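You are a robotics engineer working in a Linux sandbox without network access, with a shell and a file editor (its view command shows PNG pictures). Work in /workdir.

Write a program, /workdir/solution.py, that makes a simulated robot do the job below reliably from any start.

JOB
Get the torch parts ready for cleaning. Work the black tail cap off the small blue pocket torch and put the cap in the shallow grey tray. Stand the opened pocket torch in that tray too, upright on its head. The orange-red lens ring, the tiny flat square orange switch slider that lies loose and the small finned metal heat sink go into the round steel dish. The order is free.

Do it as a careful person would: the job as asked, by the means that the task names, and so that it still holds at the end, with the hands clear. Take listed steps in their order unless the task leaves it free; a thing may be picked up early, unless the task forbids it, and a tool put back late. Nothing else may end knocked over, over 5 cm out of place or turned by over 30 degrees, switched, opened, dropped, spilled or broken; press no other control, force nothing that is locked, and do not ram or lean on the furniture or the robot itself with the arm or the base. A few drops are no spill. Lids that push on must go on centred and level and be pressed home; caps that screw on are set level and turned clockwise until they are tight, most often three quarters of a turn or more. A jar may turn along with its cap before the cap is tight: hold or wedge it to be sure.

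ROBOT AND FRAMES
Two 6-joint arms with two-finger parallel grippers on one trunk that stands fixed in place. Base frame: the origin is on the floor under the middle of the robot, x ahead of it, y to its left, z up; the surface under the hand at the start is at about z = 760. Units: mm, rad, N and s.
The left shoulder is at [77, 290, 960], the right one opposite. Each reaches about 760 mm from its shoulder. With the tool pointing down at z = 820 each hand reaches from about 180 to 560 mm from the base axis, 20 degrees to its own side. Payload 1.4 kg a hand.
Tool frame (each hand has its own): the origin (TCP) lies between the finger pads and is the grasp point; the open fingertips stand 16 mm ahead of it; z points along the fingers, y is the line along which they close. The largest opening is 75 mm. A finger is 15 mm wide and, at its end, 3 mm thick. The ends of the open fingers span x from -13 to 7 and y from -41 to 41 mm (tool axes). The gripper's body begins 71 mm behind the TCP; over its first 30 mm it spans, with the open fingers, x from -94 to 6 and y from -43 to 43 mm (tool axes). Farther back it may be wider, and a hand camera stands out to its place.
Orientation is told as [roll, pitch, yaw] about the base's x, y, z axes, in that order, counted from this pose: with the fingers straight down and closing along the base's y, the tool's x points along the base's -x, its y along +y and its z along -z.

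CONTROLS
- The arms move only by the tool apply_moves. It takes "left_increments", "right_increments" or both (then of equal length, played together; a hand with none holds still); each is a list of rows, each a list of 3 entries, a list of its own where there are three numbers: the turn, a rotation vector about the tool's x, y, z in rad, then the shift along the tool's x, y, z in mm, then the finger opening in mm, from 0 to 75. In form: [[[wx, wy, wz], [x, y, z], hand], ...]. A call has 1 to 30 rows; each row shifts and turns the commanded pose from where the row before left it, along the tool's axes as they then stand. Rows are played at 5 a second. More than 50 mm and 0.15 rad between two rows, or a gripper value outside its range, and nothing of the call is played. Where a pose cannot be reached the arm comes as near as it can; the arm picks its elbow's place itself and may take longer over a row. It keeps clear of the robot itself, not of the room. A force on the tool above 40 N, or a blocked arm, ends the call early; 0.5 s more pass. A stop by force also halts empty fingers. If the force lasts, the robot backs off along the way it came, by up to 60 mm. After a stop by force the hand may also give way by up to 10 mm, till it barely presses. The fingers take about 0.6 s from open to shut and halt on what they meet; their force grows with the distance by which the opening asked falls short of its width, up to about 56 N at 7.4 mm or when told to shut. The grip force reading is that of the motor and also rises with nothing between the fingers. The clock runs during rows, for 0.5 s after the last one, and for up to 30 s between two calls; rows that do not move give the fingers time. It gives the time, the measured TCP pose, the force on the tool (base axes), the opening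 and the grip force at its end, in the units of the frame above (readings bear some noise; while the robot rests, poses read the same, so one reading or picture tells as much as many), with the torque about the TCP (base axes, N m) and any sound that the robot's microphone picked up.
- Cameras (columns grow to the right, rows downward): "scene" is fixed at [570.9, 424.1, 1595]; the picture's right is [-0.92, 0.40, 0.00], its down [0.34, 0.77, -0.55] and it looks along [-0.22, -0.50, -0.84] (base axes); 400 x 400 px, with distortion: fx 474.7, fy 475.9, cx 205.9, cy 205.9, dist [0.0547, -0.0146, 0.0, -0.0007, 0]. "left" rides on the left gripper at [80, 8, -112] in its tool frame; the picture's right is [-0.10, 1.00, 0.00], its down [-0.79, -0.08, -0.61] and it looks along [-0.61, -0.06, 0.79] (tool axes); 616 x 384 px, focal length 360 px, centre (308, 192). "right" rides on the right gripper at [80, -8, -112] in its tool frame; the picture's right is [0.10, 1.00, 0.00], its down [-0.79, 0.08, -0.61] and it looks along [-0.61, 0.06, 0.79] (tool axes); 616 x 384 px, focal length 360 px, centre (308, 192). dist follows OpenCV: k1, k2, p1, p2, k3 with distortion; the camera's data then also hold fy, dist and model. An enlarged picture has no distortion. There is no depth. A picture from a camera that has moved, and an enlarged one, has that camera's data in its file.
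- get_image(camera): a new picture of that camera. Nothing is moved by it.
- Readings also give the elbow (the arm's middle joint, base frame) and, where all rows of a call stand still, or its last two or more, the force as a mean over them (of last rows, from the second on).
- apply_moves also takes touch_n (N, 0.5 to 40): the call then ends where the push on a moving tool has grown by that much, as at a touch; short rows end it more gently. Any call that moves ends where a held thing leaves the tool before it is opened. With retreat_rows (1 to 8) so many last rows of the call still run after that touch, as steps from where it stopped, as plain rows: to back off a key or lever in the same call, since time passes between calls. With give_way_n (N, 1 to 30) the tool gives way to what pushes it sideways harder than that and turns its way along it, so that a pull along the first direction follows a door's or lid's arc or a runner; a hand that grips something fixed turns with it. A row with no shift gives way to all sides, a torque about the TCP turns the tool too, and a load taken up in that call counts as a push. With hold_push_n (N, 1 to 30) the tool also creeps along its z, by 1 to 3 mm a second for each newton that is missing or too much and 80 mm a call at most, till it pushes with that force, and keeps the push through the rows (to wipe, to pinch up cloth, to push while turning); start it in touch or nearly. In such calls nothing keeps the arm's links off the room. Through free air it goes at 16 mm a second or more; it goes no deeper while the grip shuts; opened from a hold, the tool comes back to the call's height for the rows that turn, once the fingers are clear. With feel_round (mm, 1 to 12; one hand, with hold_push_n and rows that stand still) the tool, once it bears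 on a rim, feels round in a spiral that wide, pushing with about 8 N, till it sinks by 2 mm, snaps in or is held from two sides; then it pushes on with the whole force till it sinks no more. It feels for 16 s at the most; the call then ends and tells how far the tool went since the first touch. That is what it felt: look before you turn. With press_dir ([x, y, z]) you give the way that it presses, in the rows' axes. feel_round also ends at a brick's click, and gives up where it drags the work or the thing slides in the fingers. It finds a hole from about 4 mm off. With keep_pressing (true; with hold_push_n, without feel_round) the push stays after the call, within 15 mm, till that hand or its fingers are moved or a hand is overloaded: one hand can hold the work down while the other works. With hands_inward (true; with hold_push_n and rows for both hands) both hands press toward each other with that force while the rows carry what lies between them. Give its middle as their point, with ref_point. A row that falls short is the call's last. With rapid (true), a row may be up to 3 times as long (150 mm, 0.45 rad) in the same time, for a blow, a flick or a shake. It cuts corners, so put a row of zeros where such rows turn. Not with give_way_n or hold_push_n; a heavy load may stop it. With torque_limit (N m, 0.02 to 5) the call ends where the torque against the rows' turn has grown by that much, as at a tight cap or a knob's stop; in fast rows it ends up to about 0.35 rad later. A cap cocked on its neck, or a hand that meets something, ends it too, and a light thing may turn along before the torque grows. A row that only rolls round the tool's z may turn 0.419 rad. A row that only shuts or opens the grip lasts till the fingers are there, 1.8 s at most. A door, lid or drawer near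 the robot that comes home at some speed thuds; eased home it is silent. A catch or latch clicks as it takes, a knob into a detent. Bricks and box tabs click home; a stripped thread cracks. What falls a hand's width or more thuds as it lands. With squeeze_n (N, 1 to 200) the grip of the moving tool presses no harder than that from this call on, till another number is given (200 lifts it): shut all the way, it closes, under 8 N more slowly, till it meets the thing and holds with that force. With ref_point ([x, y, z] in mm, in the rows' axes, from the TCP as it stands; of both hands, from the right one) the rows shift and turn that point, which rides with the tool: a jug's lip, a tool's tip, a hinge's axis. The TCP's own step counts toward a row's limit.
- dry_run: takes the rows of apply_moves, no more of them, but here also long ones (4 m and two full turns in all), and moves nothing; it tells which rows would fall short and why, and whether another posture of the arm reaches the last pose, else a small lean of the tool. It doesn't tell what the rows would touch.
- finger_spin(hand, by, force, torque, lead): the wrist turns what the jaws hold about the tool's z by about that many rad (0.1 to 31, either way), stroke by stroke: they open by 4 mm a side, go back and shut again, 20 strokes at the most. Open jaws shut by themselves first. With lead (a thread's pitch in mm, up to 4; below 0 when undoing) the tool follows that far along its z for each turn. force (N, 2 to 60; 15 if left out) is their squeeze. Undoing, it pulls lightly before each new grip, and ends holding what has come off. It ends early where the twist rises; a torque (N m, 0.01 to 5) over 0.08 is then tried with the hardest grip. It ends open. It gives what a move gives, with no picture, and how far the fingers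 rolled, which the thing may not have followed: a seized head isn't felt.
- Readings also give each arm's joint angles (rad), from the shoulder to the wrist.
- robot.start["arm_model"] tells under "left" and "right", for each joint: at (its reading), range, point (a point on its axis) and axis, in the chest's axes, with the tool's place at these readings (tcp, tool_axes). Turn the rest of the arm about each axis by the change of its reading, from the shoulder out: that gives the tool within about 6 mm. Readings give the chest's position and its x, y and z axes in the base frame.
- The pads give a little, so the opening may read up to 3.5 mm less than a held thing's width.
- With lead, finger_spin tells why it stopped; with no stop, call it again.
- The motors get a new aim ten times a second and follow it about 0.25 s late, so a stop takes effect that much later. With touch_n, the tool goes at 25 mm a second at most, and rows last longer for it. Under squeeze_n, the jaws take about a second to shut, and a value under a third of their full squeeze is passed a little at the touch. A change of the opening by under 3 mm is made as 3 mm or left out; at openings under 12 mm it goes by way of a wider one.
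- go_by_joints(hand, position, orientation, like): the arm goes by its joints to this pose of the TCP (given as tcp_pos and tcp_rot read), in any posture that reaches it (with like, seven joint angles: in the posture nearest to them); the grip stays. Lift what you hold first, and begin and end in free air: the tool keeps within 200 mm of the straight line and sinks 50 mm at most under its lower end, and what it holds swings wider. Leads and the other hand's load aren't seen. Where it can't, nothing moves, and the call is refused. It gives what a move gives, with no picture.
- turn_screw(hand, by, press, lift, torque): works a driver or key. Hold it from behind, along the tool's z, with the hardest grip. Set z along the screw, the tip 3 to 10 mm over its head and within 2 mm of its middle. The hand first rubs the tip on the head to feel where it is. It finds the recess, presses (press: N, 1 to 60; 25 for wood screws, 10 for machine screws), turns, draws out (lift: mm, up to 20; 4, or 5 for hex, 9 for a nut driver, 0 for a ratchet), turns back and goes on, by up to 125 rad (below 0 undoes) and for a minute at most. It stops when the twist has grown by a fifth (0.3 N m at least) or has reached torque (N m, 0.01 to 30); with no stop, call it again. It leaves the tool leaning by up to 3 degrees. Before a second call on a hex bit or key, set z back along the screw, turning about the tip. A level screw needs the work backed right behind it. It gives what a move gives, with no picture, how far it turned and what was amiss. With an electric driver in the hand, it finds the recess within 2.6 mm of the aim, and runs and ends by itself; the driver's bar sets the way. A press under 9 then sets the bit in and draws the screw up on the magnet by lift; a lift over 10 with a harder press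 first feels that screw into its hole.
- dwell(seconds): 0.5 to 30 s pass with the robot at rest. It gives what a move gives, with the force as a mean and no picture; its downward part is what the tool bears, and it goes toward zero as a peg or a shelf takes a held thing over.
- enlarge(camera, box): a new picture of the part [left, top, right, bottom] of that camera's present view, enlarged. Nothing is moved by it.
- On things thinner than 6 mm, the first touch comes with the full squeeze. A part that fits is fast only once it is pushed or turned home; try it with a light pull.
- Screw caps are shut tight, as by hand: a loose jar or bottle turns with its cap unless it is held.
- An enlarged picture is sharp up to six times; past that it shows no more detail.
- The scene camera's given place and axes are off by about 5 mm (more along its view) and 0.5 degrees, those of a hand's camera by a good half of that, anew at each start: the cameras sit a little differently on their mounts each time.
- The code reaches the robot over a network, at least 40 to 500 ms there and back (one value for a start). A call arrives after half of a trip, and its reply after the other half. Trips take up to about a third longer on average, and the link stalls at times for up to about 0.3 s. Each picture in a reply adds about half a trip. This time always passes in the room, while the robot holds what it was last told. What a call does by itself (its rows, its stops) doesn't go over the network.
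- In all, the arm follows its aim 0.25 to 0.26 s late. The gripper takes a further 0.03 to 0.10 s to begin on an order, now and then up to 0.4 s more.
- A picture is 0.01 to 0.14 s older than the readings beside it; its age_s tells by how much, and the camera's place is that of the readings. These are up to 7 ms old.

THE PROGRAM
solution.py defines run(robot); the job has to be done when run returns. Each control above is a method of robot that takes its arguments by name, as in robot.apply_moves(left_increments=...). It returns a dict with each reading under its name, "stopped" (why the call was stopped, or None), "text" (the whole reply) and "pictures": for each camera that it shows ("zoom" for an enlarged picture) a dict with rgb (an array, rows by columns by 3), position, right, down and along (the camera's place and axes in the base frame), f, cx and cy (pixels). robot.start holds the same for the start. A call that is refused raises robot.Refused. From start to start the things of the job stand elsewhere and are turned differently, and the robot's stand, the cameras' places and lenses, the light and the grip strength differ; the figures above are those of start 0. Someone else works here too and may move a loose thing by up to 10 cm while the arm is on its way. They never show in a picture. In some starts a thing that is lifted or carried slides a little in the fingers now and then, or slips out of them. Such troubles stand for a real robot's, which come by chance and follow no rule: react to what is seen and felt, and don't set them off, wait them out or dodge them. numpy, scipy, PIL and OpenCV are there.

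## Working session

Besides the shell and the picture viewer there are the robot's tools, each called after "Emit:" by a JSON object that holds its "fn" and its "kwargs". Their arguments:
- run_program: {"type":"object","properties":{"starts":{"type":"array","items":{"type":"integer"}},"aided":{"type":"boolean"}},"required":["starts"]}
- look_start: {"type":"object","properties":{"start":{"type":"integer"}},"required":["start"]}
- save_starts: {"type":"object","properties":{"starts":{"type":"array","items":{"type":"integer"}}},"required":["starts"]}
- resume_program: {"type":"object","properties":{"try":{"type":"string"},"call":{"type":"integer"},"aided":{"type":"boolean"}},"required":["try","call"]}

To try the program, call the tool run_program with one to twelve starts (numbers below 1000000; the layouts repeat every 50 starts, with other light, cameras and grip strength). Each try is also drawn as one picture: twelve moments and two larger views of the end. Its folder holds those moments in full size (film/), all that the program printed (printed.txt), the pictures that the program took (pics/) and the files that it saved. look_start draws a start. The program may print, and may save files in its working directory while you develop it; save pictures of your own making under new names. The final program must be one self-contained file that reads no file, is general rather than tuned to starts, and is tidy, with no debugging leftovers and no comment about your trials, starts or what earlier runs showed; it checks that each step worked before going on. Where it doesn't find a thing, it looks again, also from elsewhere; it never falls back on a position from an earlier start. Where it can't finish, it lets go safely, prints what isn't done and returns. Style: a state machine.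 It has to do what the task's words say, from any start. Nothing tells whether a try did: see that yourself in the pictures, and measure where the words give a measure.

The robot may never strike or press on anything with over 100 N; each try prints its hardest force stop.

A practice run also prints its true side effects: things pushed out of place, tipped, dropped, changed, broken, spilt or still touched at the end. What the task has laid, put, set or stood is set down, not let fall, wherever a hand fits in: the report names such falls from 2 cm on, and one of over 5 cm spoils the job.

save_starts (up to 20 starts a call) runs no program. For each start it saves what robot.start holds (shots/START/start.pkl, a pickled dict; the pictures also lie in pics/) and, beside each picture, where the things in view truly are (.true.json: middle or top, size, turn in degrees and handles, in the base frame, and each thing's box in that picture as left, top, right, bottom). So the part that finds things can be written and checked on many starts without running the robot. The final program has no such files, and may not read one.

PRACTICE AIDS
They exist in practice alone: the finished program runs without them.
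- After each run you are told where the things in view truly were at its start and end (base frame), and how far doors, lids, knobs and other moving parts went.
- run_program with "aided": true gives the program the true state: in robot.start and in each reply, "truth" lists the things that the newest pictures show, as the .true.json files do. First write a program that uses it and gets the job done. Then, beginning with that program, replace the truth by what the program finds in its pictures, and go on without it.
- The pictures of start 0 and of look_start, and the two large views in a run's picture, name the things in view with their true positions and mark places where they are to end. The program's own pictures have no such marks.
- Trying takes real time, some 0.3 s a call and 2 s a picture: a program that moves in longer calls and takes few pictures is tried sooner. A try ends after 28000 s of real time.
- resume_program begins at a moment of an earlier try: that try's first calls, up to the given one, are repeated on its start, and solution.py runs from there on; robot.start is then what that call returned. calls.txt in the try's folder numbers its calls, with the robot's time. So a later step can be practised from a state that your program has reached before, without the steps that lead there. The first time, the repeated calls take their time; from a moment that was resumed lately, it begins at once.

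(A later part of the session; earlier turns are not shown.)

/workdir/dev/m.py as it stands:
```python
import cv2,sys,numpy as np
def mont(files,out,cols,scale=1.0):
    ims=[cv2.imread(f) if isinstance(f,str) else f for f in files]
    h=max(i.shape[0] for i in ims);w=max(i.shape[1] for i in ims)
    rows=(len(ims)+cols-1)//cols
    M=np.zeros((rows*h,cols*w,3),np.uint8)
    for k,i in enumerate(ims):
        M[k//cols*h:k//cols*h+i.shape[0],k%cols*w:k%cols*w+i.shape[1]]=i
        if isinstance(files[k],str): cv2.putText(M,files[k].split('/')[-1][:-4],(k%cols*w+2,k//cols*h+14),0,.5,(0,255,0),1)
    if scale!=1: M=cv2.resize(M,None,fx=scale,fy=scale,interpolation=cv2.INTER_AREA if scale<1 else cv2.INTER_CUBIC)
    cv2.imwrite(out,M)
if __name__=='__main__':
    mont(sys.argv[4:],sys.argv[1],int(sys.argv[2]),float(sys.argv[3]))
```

View /workdir/dev/a.png

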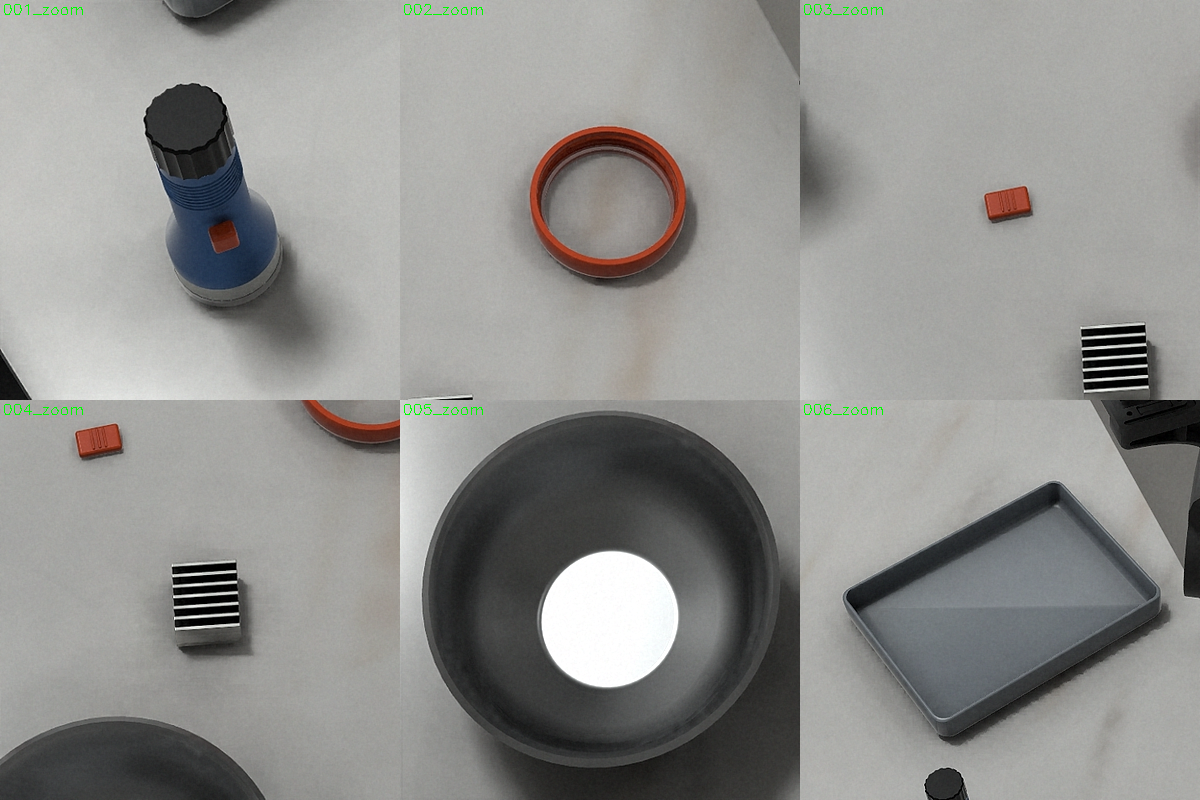

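View /workdir/dev/b.png

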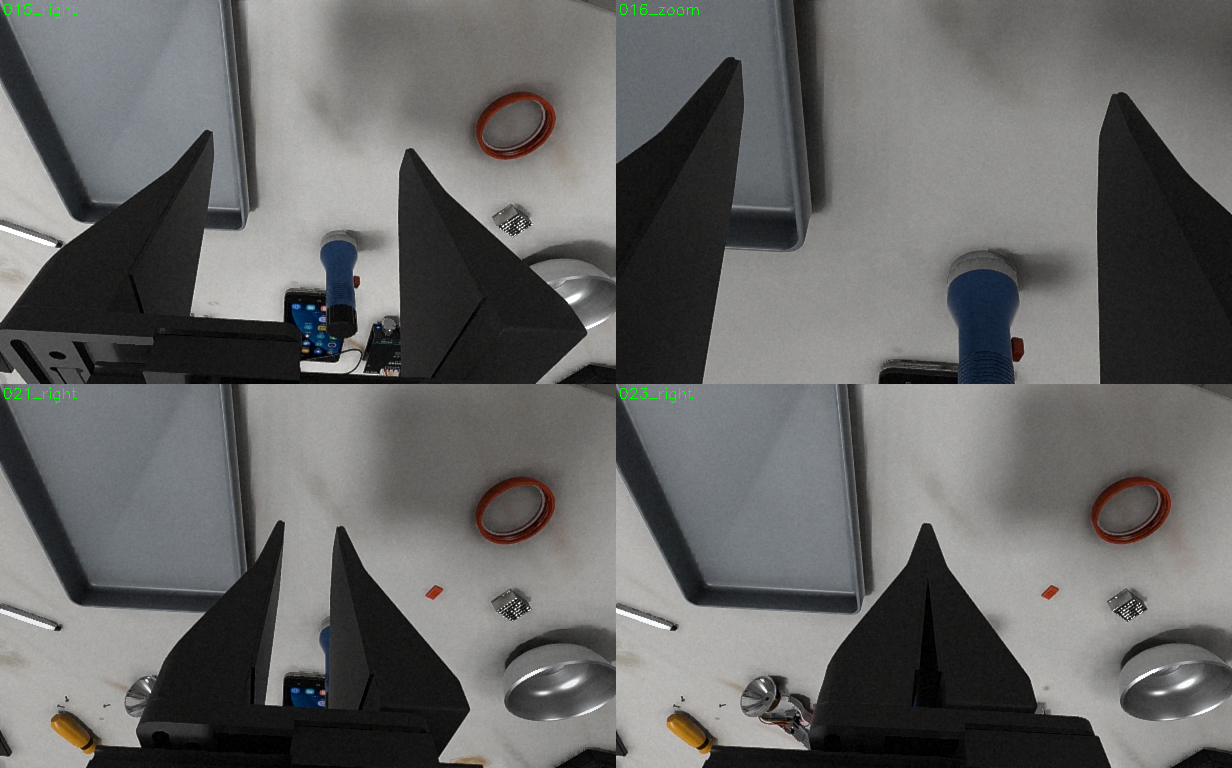

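```bash
cd /workdir; cat > dev/kin.py <<'E'
import numpy as np, pickle
from scipy.spatial.transform import Rotation as Rot
R0=np.diag([-1.,1,-1])
def rpy2R(r): return Rot.from_euler('xyz',r).as_matrix()@R0
def rv(w):
    t=np.linalg.norm(w)
    if t<1e-12: return np.eye(3)
    k=np.asarray(w)/t;K=np.array([[0,-k[2],k[1]],[k[2],0,-k[0]],[-k[1],k[0],0]])
    return np.eye(3)+np.sin(t)*K+(1-np.cos(t))*K@K
J=[0,1,3,4,5,6]
class Arm:
    def __init__(s,st,h):
        m=st['arm_model'][h]; c=np.array(st['chest position']); 
        s.q0=np.array(m['at'])[J]; s.rng=np.array(m['range'])[J]
        s.pt=np.array(m['point'])[J]+c; s.ax=np.array(m['axis'])[J]; s.ax/=np.linalg.norm(s.ax,axis=1)[:,None]
        s.p=np.array(m['tcp'])+c; s.R=Rot.from_matrix(np.array(m['tool_axes']).T).as_matrix()
    def fk(s,q,full=False):
        R=np.eye(3);t=np.zeros(3);A=[];P=[]
        for i in range(6):
            A.append(R@s.ax[i]);P.append(R@s.pt[i]+t)
            Q=rv(s.ax[i]*(q[i]-s.q0[i])); t=t+R@(s.pt[i]-Q@s.pt[i]); R=R@Q
        p=R@s.p+t;R=R@s.R
        if full: return p,R,np.array(A),np.array(P)
        return p,R
    def ik(s,p,R,q=None):
        q=s.q0.copy() if q is None else np.array(q,float)
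        for it in range(60):
            a,B,A,P=s.fk(q,True)
            e=np.r_[p-a,200*Rot.from_matrix(R@B.T).as_rotvec()]
            if np.linalg.norm(e)<.02: break
            Jm=np.vstack([np.cross(A,a-P).T,200*A.T])
            d=np.linalg.solve(Jm.T@Jm+25*np.eye(6),Jm.T@e); d*=min(1,.4/np.abs(d).max())
            q=q+d
        return q,np.linalg.norm(e),np.minimum(q-s.rng[:,0],s.rng[:,1]-q)
def load(s): return pickle.load(open(f'/workdir/shots/{s}/start.pkl','rb'))
E
cat > dev/t.py <<'E'
from kin import *
np.set_printoptions(precision=3,suppress=True,linewidth=150)
log=pickle.load(open('../runs/003_start0/log.pkl','rb'))
st=log[0][2]
for h in ('left','right'):
    A=Arm(st,h)
    for n,k,r in log:
        if h+'_tcp_pos' in r:
            p,R=A.fk(np.array(r[h+'_joint angles'])[J]); print(h,p-r[h+'_tcp_pos'],Rot.from_matrix(R@rpy2R(r[h+'_tcp_rot']).T).as_rotvec())
    print(A.fk(np.zeros(6),True))
    print(A.fk(np.array([0,0,np.pi/2,0,np.pi/2,0]),True))
A=Arm(st,'right')
print('reach radial, tool down; rows z, cols lean')
for z in (776,800,850,880,910,950,1000):
    o=[]
    for lean in (0,10,20,30,45):
        rs=[]
        q=None
        for r in range(200,760,10):
            q,e,m=A.ik(np.array([60+r,-300,z]),rpy2R([0,-np.radians(lean),0]),q)
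            if e<.5 and m.min()>0.02: rs.append(r)
        o.append((rs[0],rs[-1]) if rs else None)
    print(z,o)
E
cd dev; python3 t.py
```

```text
left [-0.16   0.255  0.427] [-0.001 -0.002  0.   ]
left [-0.023  0.124 -0.032] [ 0.    -0.002  0.   ]
left [-0.463  0.064 -0.087] [-0.001  0.001  0.001]
left [-0.463 -0.336 -0.187] [-0.001  0.001 -0.001]
left [-0.119 -0.503  0.126] [-0.002 -0.001 -0.001]
left [-0.219 -0.503  0.026] [ 0.    -0.001 -0.001]
left [-0.32  -0.415 -0.074] [ 0.    -0.001 -0.003]
left [-0.419  0.124 -0.174] [ 0.     0.001 -0.001]
left [-0.419  0.124 -0.174] [ 0.     0.001 -0.001]
left [-0.098  0.324  0.032] [ 0.     0.    -0.001]
(array([  63.747,  133.728, 1542.928]), array([[ 1.,  0.,  0.],
       [ 0., -0., -1.],
       [-0.,  1., -0.]]), array([[ 0.,  0., -1.],
       [ 0.,  1.,  0.],
       [ 0.,  1.,  0.],
       [ 0.,  1., -0.],
       [-1.,  0., -0.],
       [-0.,  1.,  0.]]), array([[  59.8  ,  300.   ,  919.   ],
       [  79.782,  299.927,  959.9  ],
       [  79.8  ,  299.911, 1223.858],
       [  19.708,  299.985, 1468.854],
       [ -19.765,  300.001, 1542.944],
       [  19.721,  264.791, 1542.953]]))
(array([ 565.16 ,  299.975, 1239.913]), array([[-0.,  0.,  1.],
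       [-0.,  1., -0.],
       [-1., -0., -0.]]), array([[ 0.,  0., -1.],
       [ 0.,  1.,  0.],
       [ 0.,  1.,  0.],
       [ 0.,  1., -0.],
       [-0.,  0.,  1.],
       [-1.,  0.,  0.]]), array([[  59.8  ,  300.   ,  919.   ],
       [  79.782,  299.927,  959.9  ],
       [  79.8  ,  299.911, 1223.858],
       [ 324.796,  299.981, 1283.95 ],
       [ 398.886,  299.996, 1323.423],
       [ 434.097,  300.003, 1283.937]]))
right [-0.438  0.091 -0.34 ] [ 0.     0.001 -0.   ]
right [-0.638  0.191 -0.34 ] [ 0.     0.001 -0.   ]
right [-0.32   0.004 -0.358] [-0.001  0.     0.001]
right [ 0.09  -0.22  -0.313] [-0.001 -0.     0.   ]
right [-0.836  0.14  -0.268] [-0.001  0.001  0.002]
right [-0.184 -0.315 -0.122] [-0.002  0.001 -0.002]
right [-0.163 -0.045 -0.023] [-0.  0. -0.]
right [-0.063 -0.245 -0.023] [-0.  0. -0.]
right [-0.263 -0.045 -0.123] [-0.  0. -0.]
right [-0.263 -0.145 -0.123] [-0.  0. -0.]
(array([  63.827, -133.779, 1542.988]), array([[ 1., -0., -0.],
       [ 0.,  0.,  1.],
       [-0., -1.,  0.]]), array([[ 0.,  0.,  1.],
       [-0.,  1.,  0.],
       [-0.,  1.,  0.],
       [-0.,  1., -0.],
       [ 1.,  0., -0.],
       [-0.,  1.,  0.]]), array([[  59.8  , -300.   ,  919.   ],
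       [  79.808, -300.035,  959.9  ],
       [  79.791, -299.92 , 1223.915],
       [  19.782, -299.983, 1468.955],
       [ -19.672, -300.062, 1543.025],
       [  19.821, -264.804, 1542.967]]))
(array([ 565.176, -299.974, 1239.859]), array([[ 0., -0.,  1.],
       [ 0.,  1.,  0.],
       [-1.,  0.,  0.]]), array([[ 0.,  0.,  1.],
       [-0.,  1.,  0.],
       [-0.,  1.,  0.],
       [-0.,  1.,  0.],
       [-0., -0., -1.],
       [ 1.,  0.,  0.]]), array([[  59.8  , -300.   ,  919.   ],
       [  79.808, -300.035,  959.9  ],
       [  79.791, -299.92 , 1223.915],
       [ 324.831, -299.955, 1283.924],
       [ 398.902, -300.023, 1323.377],
       [ 434.156, -299.964, 1283.88 ]]))
reach radial, tool down; rows z, cols lean
776 [(200, 480), (200, 530), (200, 570), (200, 610), (250, 670)]
800 [(200, 480), (200, 520), (200, 570), (200, 610), (240, 670)]
850 [(200, 470), (200, 510), (200, 560), (200, 600), (200, 660)]
880 [(200, 460), (200, 500), (200, 550), (200, 590), (200, 660)]
910 [(200, 440), (200, 490), (200, 540), (200, 580), (200, 650)]
950 [(200, 410), (200, 470), (200, 520), (200, 560), (200, 630)]
1000 [(200, 340), (200, 430), (200, 490), (200, 540), (200, 610)]
```

```bash
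cd /workdir/dev; cat > boxpnp.py <<'E'
from kin import *
import json
from scipy.optimize import least_squares
def circ(r,z,n=48):
    a=np.linspace(0,2*np.pi,n,endpoint=False); return np.c_[r*np.cos(a),r*np.sin(a),np.full(n,z)]
def boxp(s): return np.array([[a,b,c] for a in(-.5,.5) for b in(-.5,.5) for c in(-.5,.5)])*s
def shape(t):
    n=t['name']; c=np.array(t['centre'],float)
    if t.get('tilt',1)!=0: return None
    f=t['foot_top_z'][0]
    if n=='lens ring': P=np.vstack([circ(24.5,0),circ(25,6),circ(24.7,11)])
    elif n=='steel dish': P=np.vstack([circ(49.5,41),circ(48,30),circ(43,18),circ(25,0)])
    elif n=='switch cap': P=boxp([14,9,3])+[0,0,1.5]
    elif n=='used heat sink': P=boxp([22,20,13])+[0,0,6.5]
    elif n=='torch tail cap': P=np.vstack([circ(12.5,0),circ(12.5,16)])
    elif n=='pocket torch': P=np.vstack([circ(17.5,0),circ(17.5,15),circ(12,76)])
    elif n=='parts tray': P=np.vstack([circ(8,z,16)+[a*92,b*67,0] for a in(-1,1) for b in(-1,1) for z in (0,25)])
    else: return None
    return P@rv([0,0,np.radians(t['yaw'])]).T+[c[0],c[1],f]
def pnp(pic,things,prior=1.0):
    C=np.array(pic['position'],float);R=Rot.from_matrix(np.array([pic['right'],pic['down'],pic['along']]).T).as_matrix()
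    H,W=pic['rgb'].shape[:2]
    obs=[(shape(t),np.array(t['box'],float)) for t in things if 'box' in t and 'size' in t and 'centre' in t and shape(t) is not None]
    def res(x):
        Q=rv(x[3:])@R;o=[]
        for P,b in obs:
            d=(P-C-x[:3])@Q;u=pic['f']*d[:,:2]/d[:,2:]+[pic['cx'],pic['cy']]
            e=np.r_[u.min(0),u.max(0)]-b-OFF
            ok=np.array([b[0]>1,b[1]>1,b[2]<W-2,b[3]<H-2]); o.append(e*ok)
        return np.r_[np.concatenate(o),x[:3]/30*prior,x[3:]/.2*prior]
    x=np.zeros(6)
    for fs in (8,3,1): x=least_squares(res,x,loss='cauchy',f_scale=fs,x_scale=[1,1,1,.003,.003,.003]).x
    r=res(x)[:-6]; inl=(np.abs(r)<1.5)&(r!=0)
    return C+x[:3],rv(x[3:])@R,x,inl.sum(),np.sqrt((r[inl]**2).mean()),r
OFF=np.array([0,0,0,0.])
if __name__=='__main__':
    np.set_printoptions(precision=1,suppress=True,linewidth=150)
    for h in ('left','right'):
      for s in range(30):
        st=load(s);pic=st['pictures'][h];T=json.load(open(f'../shots/{s}/pics/000_{h}.true.json'))['things']
        C,Q,x,n,rms,r=pnp(pic,T)
        tcp=np.array(st[h+'_tcp_pos']); d=C+rv(x[3:])@(tcp-pic['position'])-tcp
        print(h,s,'cam',x[:3],'rot',np.degrees(x[3:]),'tcp',d,n,round(rms,2), 'q1',st[h+'_joint angles'][0])
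E
python3 boxpnp.py
```

```text
left 0 cam [-3.1  8.6  0.4] rot [-0.  -1.6 -5.2] tcp [-1.2  1.1  2.7] 18 0.43 q1 0.52
left 1 cam [ 3.  -5.1 -0.4] rot [1.7 2.3 1.8] tcp [-1.4  0.8 -3.7] 17 0.45 q1 0.796
left 2 cam [-9.7 -1.4 -8.2] rot [-1.6 -4.1 -2.3] tcp [-2.3 -7.9 -2.1] 22 0.44 q1 0.492
left 3 cam [-1.3 -1.6  1.5] rot [0.7 0.2 2.5] tcp [-1.4  3.2  1.2] 23 0.38 q1 0.719
left 4 cam [ 4.4 -4.4 -4.2] rot [3.7 0.1 3.9] tcp [ 4.4  8.3 -4.5] 16 0.34 q1 0.543
left 5 cam [-5.9  7.7 -7.8] rot [ 0.2 -2.6 -6. ] tcp [-2.3 -0.7 -4.1] 16 0.59 q1 0.485
left 6 cam [-1.1 -2.1 -1.5] rot [0.1 0.2 0.9] tcp [-1.3 -0.6 -1.8] 16 0.38 q1 0.461
left 7 cam [-10.6  -6.4  -2.7] rot [ 0.3 -2.6  1.2] tcp [-5.5 -3.9  1. ] 18 0.51 q1 0.51
left 8 cam [ 3.4 -2.9 -1.4] rot [1.2 2.2 0.8] tcp [-0.9  0.6 -4.6] 17 0.35 q1 0.503
left 9 cam [ -8.  -15.6  -1.1] rot [ 1.2 -1.1 -0.4] tcp [ -5.9 -13.8   0.4] 17 0.57 q1 0.745
left 10 cam [ 0.9  2.9 -3.4] rot [0.6 2.3 4.1] tcp [-3.2  9.6 -6.6] 17 0.4 q1 0.456
left 11 cam [ -3.2  -5.4 -11.5] rot [ 2.6 -1.2 -1.7] tcp [ -1.   -2.6 -10.1] 16 0.38 q1 0.696
left 12 cam [5.6 5.1 3.5] rot [ 0.4  1.2 -0.2] tcp [3.2 5.7 1.8] 20 0.49 q1 0.496
left 13 cam [ -6.1 -15.6  -8.5] rot [ 0.1 -2.7  3.2] tcp [ -0.7 -10.7  -4.6] 23 0.39 q1 0.764
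left 14 cam [-5.4  1.9 -4.7] rot [-0.5 -1.3  0.4] tcp [-2.8  1.4 -2.8] 17 0.41 q1 0.559
left 15 cam [-11.8 -36.8  -9.1] rot [-0.6 -3.4  5.9] tcp [ -5.  -29.3  -4.1] 13 0.42 q1 0.794
left 16 cam [-5.6 -6.1 -1.1] rot [ 2.  -0.7  2.1] tcp [-4.   0.8 -0.3] 18 0.38 q1 0.557
left 17 cam [ -32.6  -74.2 -101.8] rot [  5.4 -12.4   8.9] tcp [-11.2 -50.3 -81.3] 10 0.45 q1 0.735
left 18 cam [ 2.7  0.3 -8.8] rot [ 1.8 -0.5 -0.3] tcp [ 3.6  3.3 -8.3] 17 0.47 q1 0.733
left 19 cam [-19.8 -16.  -20.2] rot [-4.  -4.1  2.1] tcp [-11.7 -20.7 -13.6] 10 0.34 q1 0.784
left 20 cam [ 3.   5.1 -4.1] rot [ 3.3 -0.3 -2.5] tcp [ 3.3  8.  -4.1] 24 0.44 q1 0.703
left 21 cam [-12.6  -4.5  -0.5] rot [-1.4 -2.5  1. ] tcp [-7.7 -5.9  3.2] 17 0.47 q1 0.731
left 22 cam [2.4 2.  2.5] rot [ 2.9  1.7 -1.2] tcp [-1.   5.9 -0.1] 18 0.47 q1 0.522
left 23 cam [-11.6 -10.2  -4.1] rot [-0.2 -3.6  0.1] tcp [ -4.8 -10.6   1.2] 14 0.55 q1 0.513
left 24 cam [-1.3 -1.1 -7.9] rot [-0.7 -1.3  0.2] tcp [ 1.1 -2.2 -6. ] 17 0.46 q1 0.75
left 25 cam [ -6.8 -12.5  -4.9] rot [-0.4 -2.4  2.9] tcp [-1.8 -9.  -1.4] 18 0.5 q1 0.766
left 26 cam [-3.2  8.6 -2.6] rot [ 0.  -0.3 -0.2] tcp [-2.7  8.3 -2.2] 21 0.62 q1 0.468
left 27 cam [-2.5 12.9 -6.5] rot [-0.3  0.5 -2.5] tcp [-3.9  8.9 -7.1] 14 0.42 q1 0.499
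left 28 cam [-8.4 -7.7 -1. ] rot [ 1.6 -2.4  2.1] tcp [-3.6 -1.5  2.4] 20 0.44 q1 0.782
left 29 cam [-17.7   4.1 -15.3] rot [-3.7 -3.1 -1.5] tcp [-12.1  -5.3 -10.1] 16 0.54 q1 0.731
right 0 cam [ 1.4  2.2 -7.6] rot [-1.9 -1.6  0.5] tcp [ 4.3 -0.7 -5.6] 25 0.44 q1 0.508
right 1 cam [-6.2  2.1  4.9] rot [ 0.7  1.5 -1.5] tcp [-9.1  1.5  2.9] 23 0.42 q1 0.223
right 2 cam [-5.9 32.7 11.2] rot [-5.9  0.6 -2.5] tcp [-7.1 17.5 10.3] 11 0.49 q1 0.55
right 3 cam [ 4.1 -1.  -3.2] rot [-1.1  0.2 -0.7] tcp [ 3.9 -4.  -3.6] 23 0.48 q1 0.724
right 4 cam [-7.9 -0.8  6. ] rot [ 1.9  0.4 -1.8] tcp [-8.4  0.4  5.7] 23 0.62 q1 0.257
right 5 cam [ 1.7 -2.2  0.5] rot [-1.4 -0.8  3.8] tcp [2.5 0.5 1.3] 17 0.25 q1 0.562
right 6 cam [-56.   19.2 -15.5] rot [-4.4 -9.1 -0.2] tcp [-39.1  10.6  -1.5] 6 0.07 q1 -0.494
right 7 cam [ 2.2 -4.5  0.3] rot [-2.6  1.2  1.6] tcp [-0.4 -7.4 -1.6] 21 0.53 q1 0.531
right 8 cam [-10.    2.4  -3.4] rot [-0.5 -0.7 -2.5] tcp [-8.4 -2.2 -2.6] 22 0.52 q1 0.508
right 9 cam [-6.9  6.   9.6] rot [ 2.4 -0.2 -5.7] tcp [-5.9  2.6 10.1] 20 0.68 q1 0.246
right 10 cam [  5.4 -10.    6. ] rot [2.9 2.6 6.3] tcp [-1.3  4.3  3.2] 11 0.32 q1 -0.534
right 11 cam [-18.6   8.2  -9.4] rot [-0.4 -4.3 -2.5] tcp [-10.1   3.8  -3. ] 19 0.53 q1 0.545
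right 12 cam [-7.9  1.4 -4.6] rot [-0.1 -2.7  1.5] tcp [-3.   3.4 -0.7] 23 0.48 q1 0.461
right 13 cam [-0.9  5.9  1. ] rot [-0.9  0.  -2.1] tcp [-0.7  1.   0.8] 17 0.38 q1 0.255
right 14 cam [-0.6 -1.7  0.8] rot [-0.7  0.4  2. ] tcp [-1.8 -0.3  0.1] 21 0.47 q1 0.515
right 15 cam [0.9 3.5 2.2] rot [-3.   0.4 -1.1] tcp [ 0.3 -4.   1.3] 18 0.63 q1 0.485
right 16 cam [-7.5 -3.5 -7.8] rot [-1.5 -0.3  2.3] tcp [-7.3 -3.1 -7.6] 18 0.4 q1 0.525
right 17 cam [ 3.2 -3.2  8.6] rot [-1.3  3.  -0.8] tcp [-2.6 -6.9  4.4] 16 0.49 q1 0.457
right 18 cam [-10.1   8.5  -5.8] rot [-0.1 -4.  -0.2] tcp [-2.3  8.1  0. ] 20 0.41 q1 0.466
right 19 cam [ 0.6  4.  -2.5] rot [-2.6  0.2 -2.1] tcp [ 0.3 -3.9 -3. ] 16 0.44 q1 0.433
right 20 cam [1.2 7.5 1.7] rot [-0.2  0.7 -6.2] tcp [ 0.3 -1.6  0.8] 19 0.49 q1 0.557
right 21 cam [-7.6 -2.9  3.4] rot [ 1.3 -0.6  1.3] tcp [-6.6  1.5  4.5] 20 0.41 q1 0.468
right 22 cam [ 2.7  1.4 -2. ] rot [-2.   0.2  0. ] tcp [ 2.3 -2.4 -2.6] 15 0.45 q1 0.513
right 23 cam [-6.6  7.9 -4.6] rot [-0.6 -1.7 -2.5] tcp [-3.   3.2 -2.2] 23 0.59 q1 0.478
right 24 cam [-0.8  4.8  4.4] rot [ 0.7  2.1 -6.4] tcp [-4.4 -2.8  1.5] 23 0.55 q1 0.489
right 25 cam [0.7 4.4 4.1] rot [ 0.7 -0.4 -1.3] tcp [1.7 3.9 4.9] 17 0.34 q1 0.239
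right 26 cam [-6.2  1.   3.1] rot [-1.2 -1.7  3.7] tcp [-3.6  3.9  5.4] 16 0.5 q1 0.471
right 27 cam [-9.1 11.7 -6.9] rot [-0.6 -3.  -3. ] tcp [-3.1  6.2 -2.5] 23 0.36 q1 0.557
right 28 cam [ 7.4  1.8 -2.5] rot [-0.7  2.  -1.3] tcp [ 3.7 -1.3 -5.3] 24 0.66 q1 0.45
right 29 cam [-1.9 -4.4 -6. ] rot [-4.   2.1  1.4] tcp [ -6.1 -10.3  -9.4] 16 0.38 q1 0.501
```

```bash
cd /workdir; cat > dev/lib0.py <<'E'
import numpy as np, pickle, time, os, sys
sys.path.insert(0,'/workdir/dev')
from kin import *
from boxpnp import pnp
np.set_printoptions(precision=1,suppress=True,linewidth=170)
BASE={'left':np.array([60.,300]),'right':np.array([60.,-300])}
def rvec(R): return Rot.from_matrix(R).as_rotvec()
def ori(h,p,lean=0,roll=0,az=None):
    if az is None: az=np.degrees(np.arctan2(p[1]-BASE[h][1],p[0]-BASE[h][0]))
    return rv([0,0,np.radians(az)])@rv([0,-np.radians(lean),0])@R0@rv([0,0,np.radians(roll)])
class Log:
    def __init__(s,robot):
        s.r=robot; s.log=[('start',{},robot.start)]; s.last=dict(robot.start)
        st=robot.start if 'arm_model' in robot.start else load(0)
        s.arm={h:Arm(st,h) for h in BASE}
        s.op={h:robot.start[h+'_opening'] for h in BASE}
        s.E={h:(np.eye(3),np.zeros(3)) for h in BASE}
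    def call(s,name,**k):
        r=getattr(s.r,name)(**k); s.log.append((name,k,r))
        if 'left_tcp_pos' in r: s.last=r
        return r
    def save(s): pickle.dump(s.log,open('log.pkl','wb'))
    def pose(s,h): return np.array(s.last[h+'_tcp_pos'],float),rpy2R(s.last[h+'_tcp_rot'])
    def q(s,h): return np.array(s.last[h+'_joint angles'])[J]
    def show(s,h,r,tag=''):
        extra=[l for l in r['text'].split('\n') if not l.startswith(('left_','right_','chest','clock','left joints','right joints'))]
        print(len(s.log)-1,tag,h,np.array(r[h+'_tcp_pos']),'F',r[h+'_force'],'T',r[h+'_torque'],'op',r[h+'_opening'],r[h+'_grasp_force'],r['stopped'],'t',r['clock'],extra or '')
    def rows(s,h,p,R,step=30,rstep=.12):
        p0,Ra=s.pose(h); p=np.array(p,float)
        w=rvec(Ra.T@R)
        n=int(max(1,np.ceil(np.linalg.norm(p-p0)/step),np.ceil(np.linalg.norm(w)/rstep)))
        rows=[];Rc=Ra;q=s.q(h)
        for i in range(n):
            rows.append([list(map(float,w/n)),list(map(float,Rc.T@(p-p0)/n)),float(s.op[h])]); Rc=Rc@rv(w/n)
            q,e,m=s.arm[h].ik(p0+(p-p0)*(i+1)/n,Rc,q)
            if e>1 or m.min()<0: print('  !! unreachable row',i,n,e,m.round(2).tolist())
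        return rows
    def move(s,h,p,R,op=None,step=30,still=0,it=1,tol=1.0,**k):
        if op is not None: s.op[h]=op
        for i in range(it):
            rows=s.rows(h,p,R,step)+[[[0,0,0],[0,0,0],float(s.op[h])]]*still
            r=s.call('apply_moves',**{h+'_increments':rows},**k)
            q,Q=s.pose(h)
            s.show(h,r,'err %s %s'%(q-p,np.degrees(rvec(Q@R.T))))
            if np.linalg.norm(q-p)<tol or r['stopped']: break
        return r
    def grip(s,h,op,**k):
        s.op[h]=op; r=s.call('apply_moves',**{h+'_increments':[[[0,0,0],[0,0,0],float(op)]]*2},**k); s.show(h,r,'grip'); return r
    def look(s,h):
        r=s.call('get_image',camera=h); pic=r['pictures'][h]
        if 'truth' in r and h!='scene':
            try:
                C,Q,x,n,rms,_=pnp(pic,r['truth']); tcp,_=s.pose(h)
                d=C+rv(x[3:])@(tcp-pic['position'])-tcp
                print('   look',h,'rot',np.degrees(x[3:]),'tcp',d,n,round(rms,2),'q',s.q(h).round(2).tolist())
                if n>=14: s.E[h]=(rv(x[3:]),d)
            except Exception as e: print('pnp',e)
        return r
    def zoom(s,cam,c,w,pic=None):
        p=pic or s.r.start['pictures']['scene']; d=np.array(c)-p['position']
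        u=p['cx']+p['f']*d@p['right']/(d@p['along']); v=p['cy']+p['f']*d@p['down']/(d@p['along'])
        H,W=p['rgb'].shape[:2]; u=np.clip(u,w,W-w); v=np.clip(v,w*H/W,H-w*H/W)
        return s.call('enlarge',camera=cam,box=[int(u-w),int(v-w*H/W),int(u+w),int(v+w*H/W)])
    def tmove(s,h,p,R,**k):
        E,d=s.E[h]; return s.move(h,np.array(p)-d,E.T@R,**k)
def things(r): return {t['name']:t for t in r['truth'] if 'centre' in t}
E
cat > dev/e2.py <<'E'
def run(robot):
    L=Log(robot)
    h='left'
    L.look('left');L.look('right')
    p=[250,-380,980];L.move('right',p,ori('right',p))
    for p,lean,roll in [([380,130,950],0,0),([380,130,900],0,0),([400,100,900],0,45),([400,100,900],0,0),([400,100,900],0,-45),([400,100,900],0,0),([400,100,900],0,90),([400,100,900],0,-90),([400,100,900],20,0),([480,60,900],30,0),([540,20,920],30,0),([480,60,900],30,0),([400,100,900],20,0),([380,200,880],0,30),([380,0,900],10,0),([380,130,950],0,0)]:
        L.move(h,p,ori(h,p,lean,roll),it=3,still=1); L.look(h)
    p=np.array([380,130,950.])
    for d in ([2,0,0],[2,0,0],[2,0,0],[-2,0,0],[-2,0,0],[-2,0,0],[0,2,0],[0,2,0],[0,2,0],[0,-2,0],[0,-2,0],[0,-2,0],[0,0,2],[0,0,2],[0,0,2],[0,0,-2],[0,0,-2],[0,0,-2]):
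        a,R=L.pose(h); L.move(h,a+d,R)
    L.save()
E
cat dev/lib0.py dev/e2.py > solution.py
```

```text
(no output)
```

Emit:
{"fn": "run_program", "kwargs": {"starts": [0], "aided": true}}

```text
start 0: the program ran to its end; ended at 116 s after 82 calls; force stops 0; side effects: none; picture: runs/004_start0/film.png
truly, at the start (base frame, mm): pocket torch middle [549.0, -33.0, 798.0], turned 179.0 degrees; parts tray top [455.0, -217.0, 764.0], turned -167.0 degrees; lens ring middle [390.0, 46.0, 765.0], turned 26.0 degrees; steel dish middle [531.0, 181.0, 781.0], turned 92.0 degrees; switch cap middle [480.0, 33.0, 761.0], turned 169.0 degrees; used heat sink middle [470.0, 100.0, 766.0], turned 70.0 degrees; parts tray middle [455.0, -217.0, 772.0], turned -167.0 degrees; torch tail cap middle [549.0, -33.0, 844.0], turned 179.0 degrees; pocket torch switch middle [549.0, -18.0, 802.0], slid to -0.0 (shut 0.0, open 6.0); treble knob middle [649.0, 102.0, 771.0], turned to 50.0 degrees (shut -135.0, open 135.0); bass knob middle [654.0, 83.0, 771.0], turned to -0.0 degrees (shut -135.0, open 135.0); volume knob middle [658.0, 64.0, 771.0], turned to 70.0 degrees (shut 0.0, open 270.0); stylus middle [620.0, -351.0, 764.0], turned 75.0 degrees
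truly, at the end (base frame, mm): pocket torch middle [549.0, -33.0, 798.0], turned 179.0 degrees; parts tray top [455.0, -217.0, 764.0], turned -167.0 degrees; lens ring middle [390.0, 46.0, 765.0], turned 26.0 degrees; steel dish middle [531.0, 181.0, 781.0], turned 92.0 degrees; switch cap middle [480.0, 33.0, 761.0], turned 169.0 degrees; used heat sink middle [470.0, 100.0, 766.0], turned 70.0 degrees; torch tail cap middle [549.0, -33.0, 844.0], turned 179.0 degrees; pocket torch switch middle [549.0, -18.0, 802.0], slid to -0.0 (shut 0.0, open 6.0); treble knob middle [649.0, 102.0, 771.0], turned to 50.0 degrees (shut -135.0, open 135.0); bass knob middle [654.0, 83.0, 771.0], turned to -0.0 degrees (shut -135.0, open 135.0); volume knob middle [658.0, 64.0, 771.0], turned to 70.0 degrees (shut 0.0, open 270.0); parts tray middle [455.0, -217.0, 772.0], turned -167.0 degrees; amplifier middle [707.0, 95.0, 770.0], turned 102.0 degrees; phone middle [701.0, -14.0, 764.0], turned -78.0 degrees; amplifier power plug middle [763.0, 131.0, 770.0], turned 102.0 degrees; stylus middle [620.0, -351.0, 764.0], turned 75.0 degrees
truly, parts that move: pocket torch switch slides from 0 (shut) to 6 (open) mm: -0 at the start, -0 to -0 on the way, -0 at the end; treble knob turns from -135 (shut) to 135 (open) degrees: 50 at the start, 50 to 50 on the way, 50 at the end; bass knob turns from -135 (shut) to 135 (open) degrees: -0 at the start, -0 to -0 on the way, -0 at the end; volume knob turns from 0 (shut) to 270 (open) degrees: 70 at the start, 70 to 70 on the way, 70 at the end; red clip jaw turns from 0 (shut) to 14 (open) degrees: -0 at the start, -0 to -0 on the way, -0 at the end
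9.2 130.2 950.2] F [4.2, -3.2, 0.8] T [0.0, 0.01, 0.0] op 75.0 0.1 None t 93.1 
pnp need at least one array to concatenate
65 err [-1.9  0.9  0.3] [-0.1  0.1  0.1] left [379.3 131.1 950.5] F [-0.6, -0.3, -1.4] T [-0.01, 0.01, 0.0] op 75.0 0.1 None t 95.1 
66 err [ 0.  -0.5  2.3] [-0.2 -0.3  0.1] left [381.3 130.6 952.8] F [-3.3, 0.3, -1.3] T [-0.02, -0.01, -0.01] op 75.0 0.1 None t 96.4 
67 err [0.  0.4 1.5] [-0.1 -0.4  0.1] left [383.3 131.  954.3] F [-5.2, 1.1, -1.9] T [-0.02, -0.03, 0.04] op 75.0 0.1 None t 97.5 
68 err [ 2.  -0.1  0.1] [0. 0. 0.] left [383.3 130.9 954.4] F [-0.4, -1.6, 0.5] T [0.03, -0.05, -0.03] op 75.0 0.1 None t 98.7 
69 err [ 0.4  0.2 -1.3] [ 0.1  0.3 -0.1] left [381.7 131.1 953.1] F [3.4, -2.1, 1.0] T [-0.01, 0.01, 0.01] op 75.0 0.0 None t 99.8 
70 err [-1.5  1.  -3. ] [ 0.3  0.6 -0.1] left [378.2 132.1 950.1] F [5.1, -2.8, 1.6] T [0.02, 0.02, -0.01] op 75.0 0.0 None t 101.0 
71 err [ 0.7 -1.1  0. ] [0.  0.1 0.2] left [378.9 133.  950.1] F [5.1, -2.3, 0.4] T [0.01, 0.05, 0.04] op 75.0 0.1 None t 102.2 
72 err [-0.7 -0.7  1. ] [-0.1 -0.1 -0. ] left [378.2 134.3 951.1] F [5.1, -3.7, 2.2] T [0.0, 0.02, 0.04] op 75.0 0.0 None t 103.3 
73 err [ 0.   0.1 -0.3] [ 0.1 -0.1 -0. ] left [378.2 136.4 950.8] F [2.2, -1.2, 1.1] T [-0.01, 0.0, 0.01] op 75.0 0.0 None t 104.7 
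74 err [-0.6  1.   0.1] [0. 0. 0.] left [377.6 135.4 950.9] F [0.8, -0.4, -0.9] T [-0.04, 0.04, -0.02] op 75.0 0.0 None t 105.9 
75 err [-0.2  1.6  0. ] [-0.1  0.  -0.1] left [377.4 135.  950.9] F [0.4, -0.5, -1.7] T [-0.01, -0.01, -0.05] op 75.0 0.0 None t 107.1 
76 err [0.  1.3 0.3] [0. 0. 0.] left [377.4 134.3 951.2] F [-1.4, 1.0, -1.9] T [-0.01, -0.01, -0.06] op 75.0 0.1 None t 108.3 
77 err [ 0.6 -0.4  0. ] [-0.2 -0.3  0. ] left [378.  133.9 953.2] F [-1.5, 1.7, -2.3] T [-0.02, -0.02, -0.01] op 75.0 0.1 None t 109.5 
78 err [ 0.4 -0.3  0.5] [-0.  -0.1 -0. ] left [378.4 133.6 955.7] F [-3.0, 2.3, -2.3] T [-0.02, -0.04, -0.03] op 75.0 0.0 None t 110.6 
79 err [ 0.4 -0.1 -0.2] [0. 0. 0.] left [378.8 133.5 957.5] F [-2.4, 2.3, -1.9] T [0.01, -0.02, -0.05] op 75.0 0.0 None t 111.7 
80 err [ 0.1 -0.2  2. ] [-0.1 -0.1  0. ] left [378.9 133.3 957.5] F [-3.1, 2.5, -0.4] T [-0.04, 0.0, -0.04] op 75.0 0.1 None t 112.9 
81 err [ 0.2 -0.5  1.6] [-0.1 -0.1  0. ] left [379.1 132.8 957.1] F [2.4, -0.2, 1.6] T [0.02, 0.02, -0.02] op 75.0 0.0 None t 114.1 
82 err [-0.6  0.4 -0.4] [ 0.1  0.2 -0. ] left [378.5 133.2 954.7] F [-0.9, 0.1, 0.5] T [0.02, 0.07, -0.04] op 75.0 0.0 None t 115.3
```

```bash
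cd /workdir; ls runs/004_start0/pics | grep png | tr '\n' ' '; grep -v pnp runs/004_start0/printed.txt | cut -c1-110 | head -48; python3 dev/m.py dev/b.png 3 0.75 $(ls runs/004_start0/pics/*left.png | sed -n '3,14p')
```

```text
000_left.png 000_right.png 000_scene.png 001_left.png 002_right.png 008_left.png 013_left.png 018_left.png 023_left.png 027_left.png 032_left.png 036_left.png 041_left.png 046_left.png 051_left.png 056_left.png 061_left.png 066_left.png 071_left.png 076_left.png 080_left.png 3 err [ 0.3 -0.7  1.6] [-0.3 -0.2  0. ] right [ 250.3 -380.7  981.6] F [0.0, 0.4, 1.8] T [0.0, 0.07, -0.06] op
4 err [-2.5 -0.6  1.7] [0.1 0.1 0.2] left [377.5 129.4 951.7] F [-2.4, 1.1, -1.0] T [0.0, 0.04, 0.05] op 75.0 
5 err [-1.4  0.4 -0.4] [ 0.   0.3 -0.3] left [378.6 130.4 949.6] F [-5.6, 1.9, -1.6] T [0.0, 0.06, 0.04] op 75
6 err [0.7 0.2 0.4] [-0.2 -0.  -0.1] left [380.7 130.2 950.4] F [-4.5, 1.4, -1.8] T [0.04, 0.01, -0.02] op 75.
8 err [ 4.6 -1.4  4.3] [-0.6 -0.9 -0. ] left [384.6 128.6 904.3] F [0.0, 0.1, 1.9] T [0.0, 0.04, 0.05] op 75.0
9 err [-0.6  1.8 -1.5] [ 0.2  0.1 -0. ] left [379.4 131.8 898.5] F [0.3, -0.8, 1.6] T [-0.01, 0.09, 0.01] op 7
10 err [-1.5  0.9 -2. ] [ 0.2  0.2 -0.1] left [378.5 130.9 898. ] F [-3.6, 2.5, -0.4] T [-0.03, -0.03, 0.0] op
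12 err [ 1.5  0.2 -0.5] [0.1 0.1 0.9] left [401.5 100.2 899.5] F [-4.2, 3.3, -0.3] T [-0.01, -0.02, 0.01] op 7
13 err [ 0.9 -0.6 -1.3] [0.1 0.1 0.1] left [400.9  99.4 898.7] F [3.5, -1.6, 0.7] T [0.0, 0.02, 0.08] op 75.0 
14 err [-1.1  0.7 -3.8] [0.3 0.4 0.1] left [398.9 100.7 896.2] F [3.9, -2.1, 0.6] T [0.02, 0.02, 0.1] op 75.0 
16 err [-1.1 -2.2  5.1] [-0.3 -0.5 -1.1] left [398.9  97.8 905.1] F [-3.4, 1.1, 0.1] T [-0.04, -0.03, -0.02] o
17 err [ 1.1 -0.5  2.6] [-0.3 -0.6 -0.1] left [401.1  99.5 902.6] F [-0.6, 0.2, 1.3] T [0.0, 0.01, -0.03] op 7
18 err [ 0.1  0.6 -0.8] [ 0.1  0.1 -0. ] left [400.1 100.6 899.2] F [-0.6, -0.2, 1.6] T [0.0, 0.05, -0.04] op 
20 err [-0.8 -0.4 -8.3] [0.7 1.1 0.4] left [399.2  99.6 891.7] F [4.3, -1.4, 0.2] T [0.0, 0.03, -0.03] op 75.0
21 err [ 0.4 -0.4 -0.1] [ 0.  -0.1  0.1] left [400.4  99.6 899.9] F [4.1, -2.8, 0.9] T [-0.05, 0.03, 0.07] op 
23 err [2.  2.3 6.4] [-0.5 -0.9  0.5] left [402.  102.3 906.4] F [0.9, 0.1, 1.0] T [-0.02, 0.03, 0.05] op 75.0
24 err [-1.3  0.8 -0.1] [ 0.1  0.1 -0. ] left [398.7 100.8 899.9] F [-6.0, 3.8, -1.6] T [-0.03, -0.05, 0.02] o
25 err [-0.7 -0.2 -0.9] [ 0.1  0.1 -0. ] left [399.3  99.8 899.1] F [-3.8, 2.9, -1.0] T [0.01, -0.04, 0.04] op
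27 err [-0.6 -0.4 -5.1] [ 0.4  0.8 -0. ] left [399.4  99.6 894.9] F [4.5, -3.3, 0.1] T [0.03, 0.03, 0.03] op 7
28 err [-0.3 -0.6  0.1] [ 0.   0.  -0.1] left [399.7  99.4 900.1] F [3.3, -2.1, 0.5] T [-0.03, 0.02, 0.05] op 
  !! unreachable row 5 27 0.00048714768863398117 [2.39, 1.66, 1.4, 0.46, 1.54, -0.12]
  !! unreachable row 6 27 0.0005362835118199288 [2.4, 1.67, 1.38, 0.46, 1.54, -0.24]
  !! unreachable row 7 27 0.0005794184543349574 [2.41, 1.68, 1.36, 0.47, 1.54, -0.37]
  !! unreachable row 8 27 0.0006159458078910532 [2.43, 1.7, 1.34, 0.47, 1.54, -0.5]
  !! unreachable row 9 27 0.0006456975710831786 [2.44, 1.71, 1.33, 0.47, 1.54, -0.63]
  !! unreachable row 10 27 0.0006689197472068518 [2.45, 1.71, 1.32, 0.48, 1.54, -0.76]
  !! unreachable row 11 27 0.0006861798222372535 [2.47, 1.72, 1.31, 0.48, 1.54, -0.89]
  !! unreachable row 12 27 0.0006981883213473014 [2.48, 1.72, 1.31, 0.48, 1.54, -1.02]
  !! unreachable row 13 27 0.0007055634020687632 [2.49, 1.72, 1.31, 0.48, 1.54, -1.15]
  !! unreachable row 14 27 0.0007086109775013366 [2.51, 1.72, 1.31, 0.48, 1.54, -1.28]
  !! unreachable row 15 27 0.0007072051536076124 [2.52, 1.71, 1.32, 0.48, 1.54, -1.41]
  !! unreachable row 16 27 0.0007008182906465195 [2.54, 1.71, 1.33, 0.47, 1.54, -1.54]
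  !! unreachable row 17 27 0.000688683745906219 [2.55, 1.7, 1.34, 0.47, 1.54, -1.67]
  !! unreachable row 18 27 0.0006700194480916156 [2.56, 1.68, 1.36, 0.47, 1.54, -1.8]
  !! unreachable row 19 27 0.0006442287863788816 [2.57, 1.67, 1.38, 0.46, 1.54, -1.92]
  !! unreachable row 20 27 0.0006110243077996235 [2.58, 1.66, 1.4, 0.46, 1.54, -2.05]
  !! unreachable row 21 27 0.0005704634468798621 [2.59, 1.64, 1.42, 0.45, 1.54, -2.17]
  !! unreachable row 22 27 0.0005229201162778139 [2.59, 1.62, 1.44, 0.44, 1.54, -2.29]
  !! unreachable row 23 27 0.00046903420549823167 [2.6, 1.6, 1.47, 0.43, 1.54, -2.41]
  !! unreachable row 24 27 0.0004096912754049148 [2.6, 1.59, 1.5, 0.42, 1.54, -2.53]
  !! unreachable row 25 27 0.00034610981205951364 [2.6, 1.57, 1.49, 0.41, 1.54, -2.65]
  !! unreachable row 26 27 0.0002802112476985868 [2.6, 1.55, 1.46, 0.4, 1.54, -2.76]
30 err [-1.9 -2.   2.2] [ -0.2   0.2 147.7] left [398.1  98.  902.2] F [3.3, -5.6, -0.4] T [0.04, 0.0, 0.2] op
  !! unreachable row 0 22 0.00046387122336428923 [2.39, 1.66, 1.4, 0.45, 1.53, -0.09]
  !! unreachable row 1 22 0.0005418418917737288 [2.4, 1.67, 1.38, 0.46, 1.53, -0.22]
  !! unreachable row 2 22 0.0005868863775220701 [2.41, 1.69, 1.36, 0.46, 1.53, -0.35]
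  !! unreachable row 3 22 0.0006250718810084807 [2.42, 1.7, 1.34, 0.47, 1.53, -0.48]
  !! unreachable row 4 22 0.0006561462011249282 [2.43, 1.71, 1.33, 0.47, 1.53, -0.61]
```

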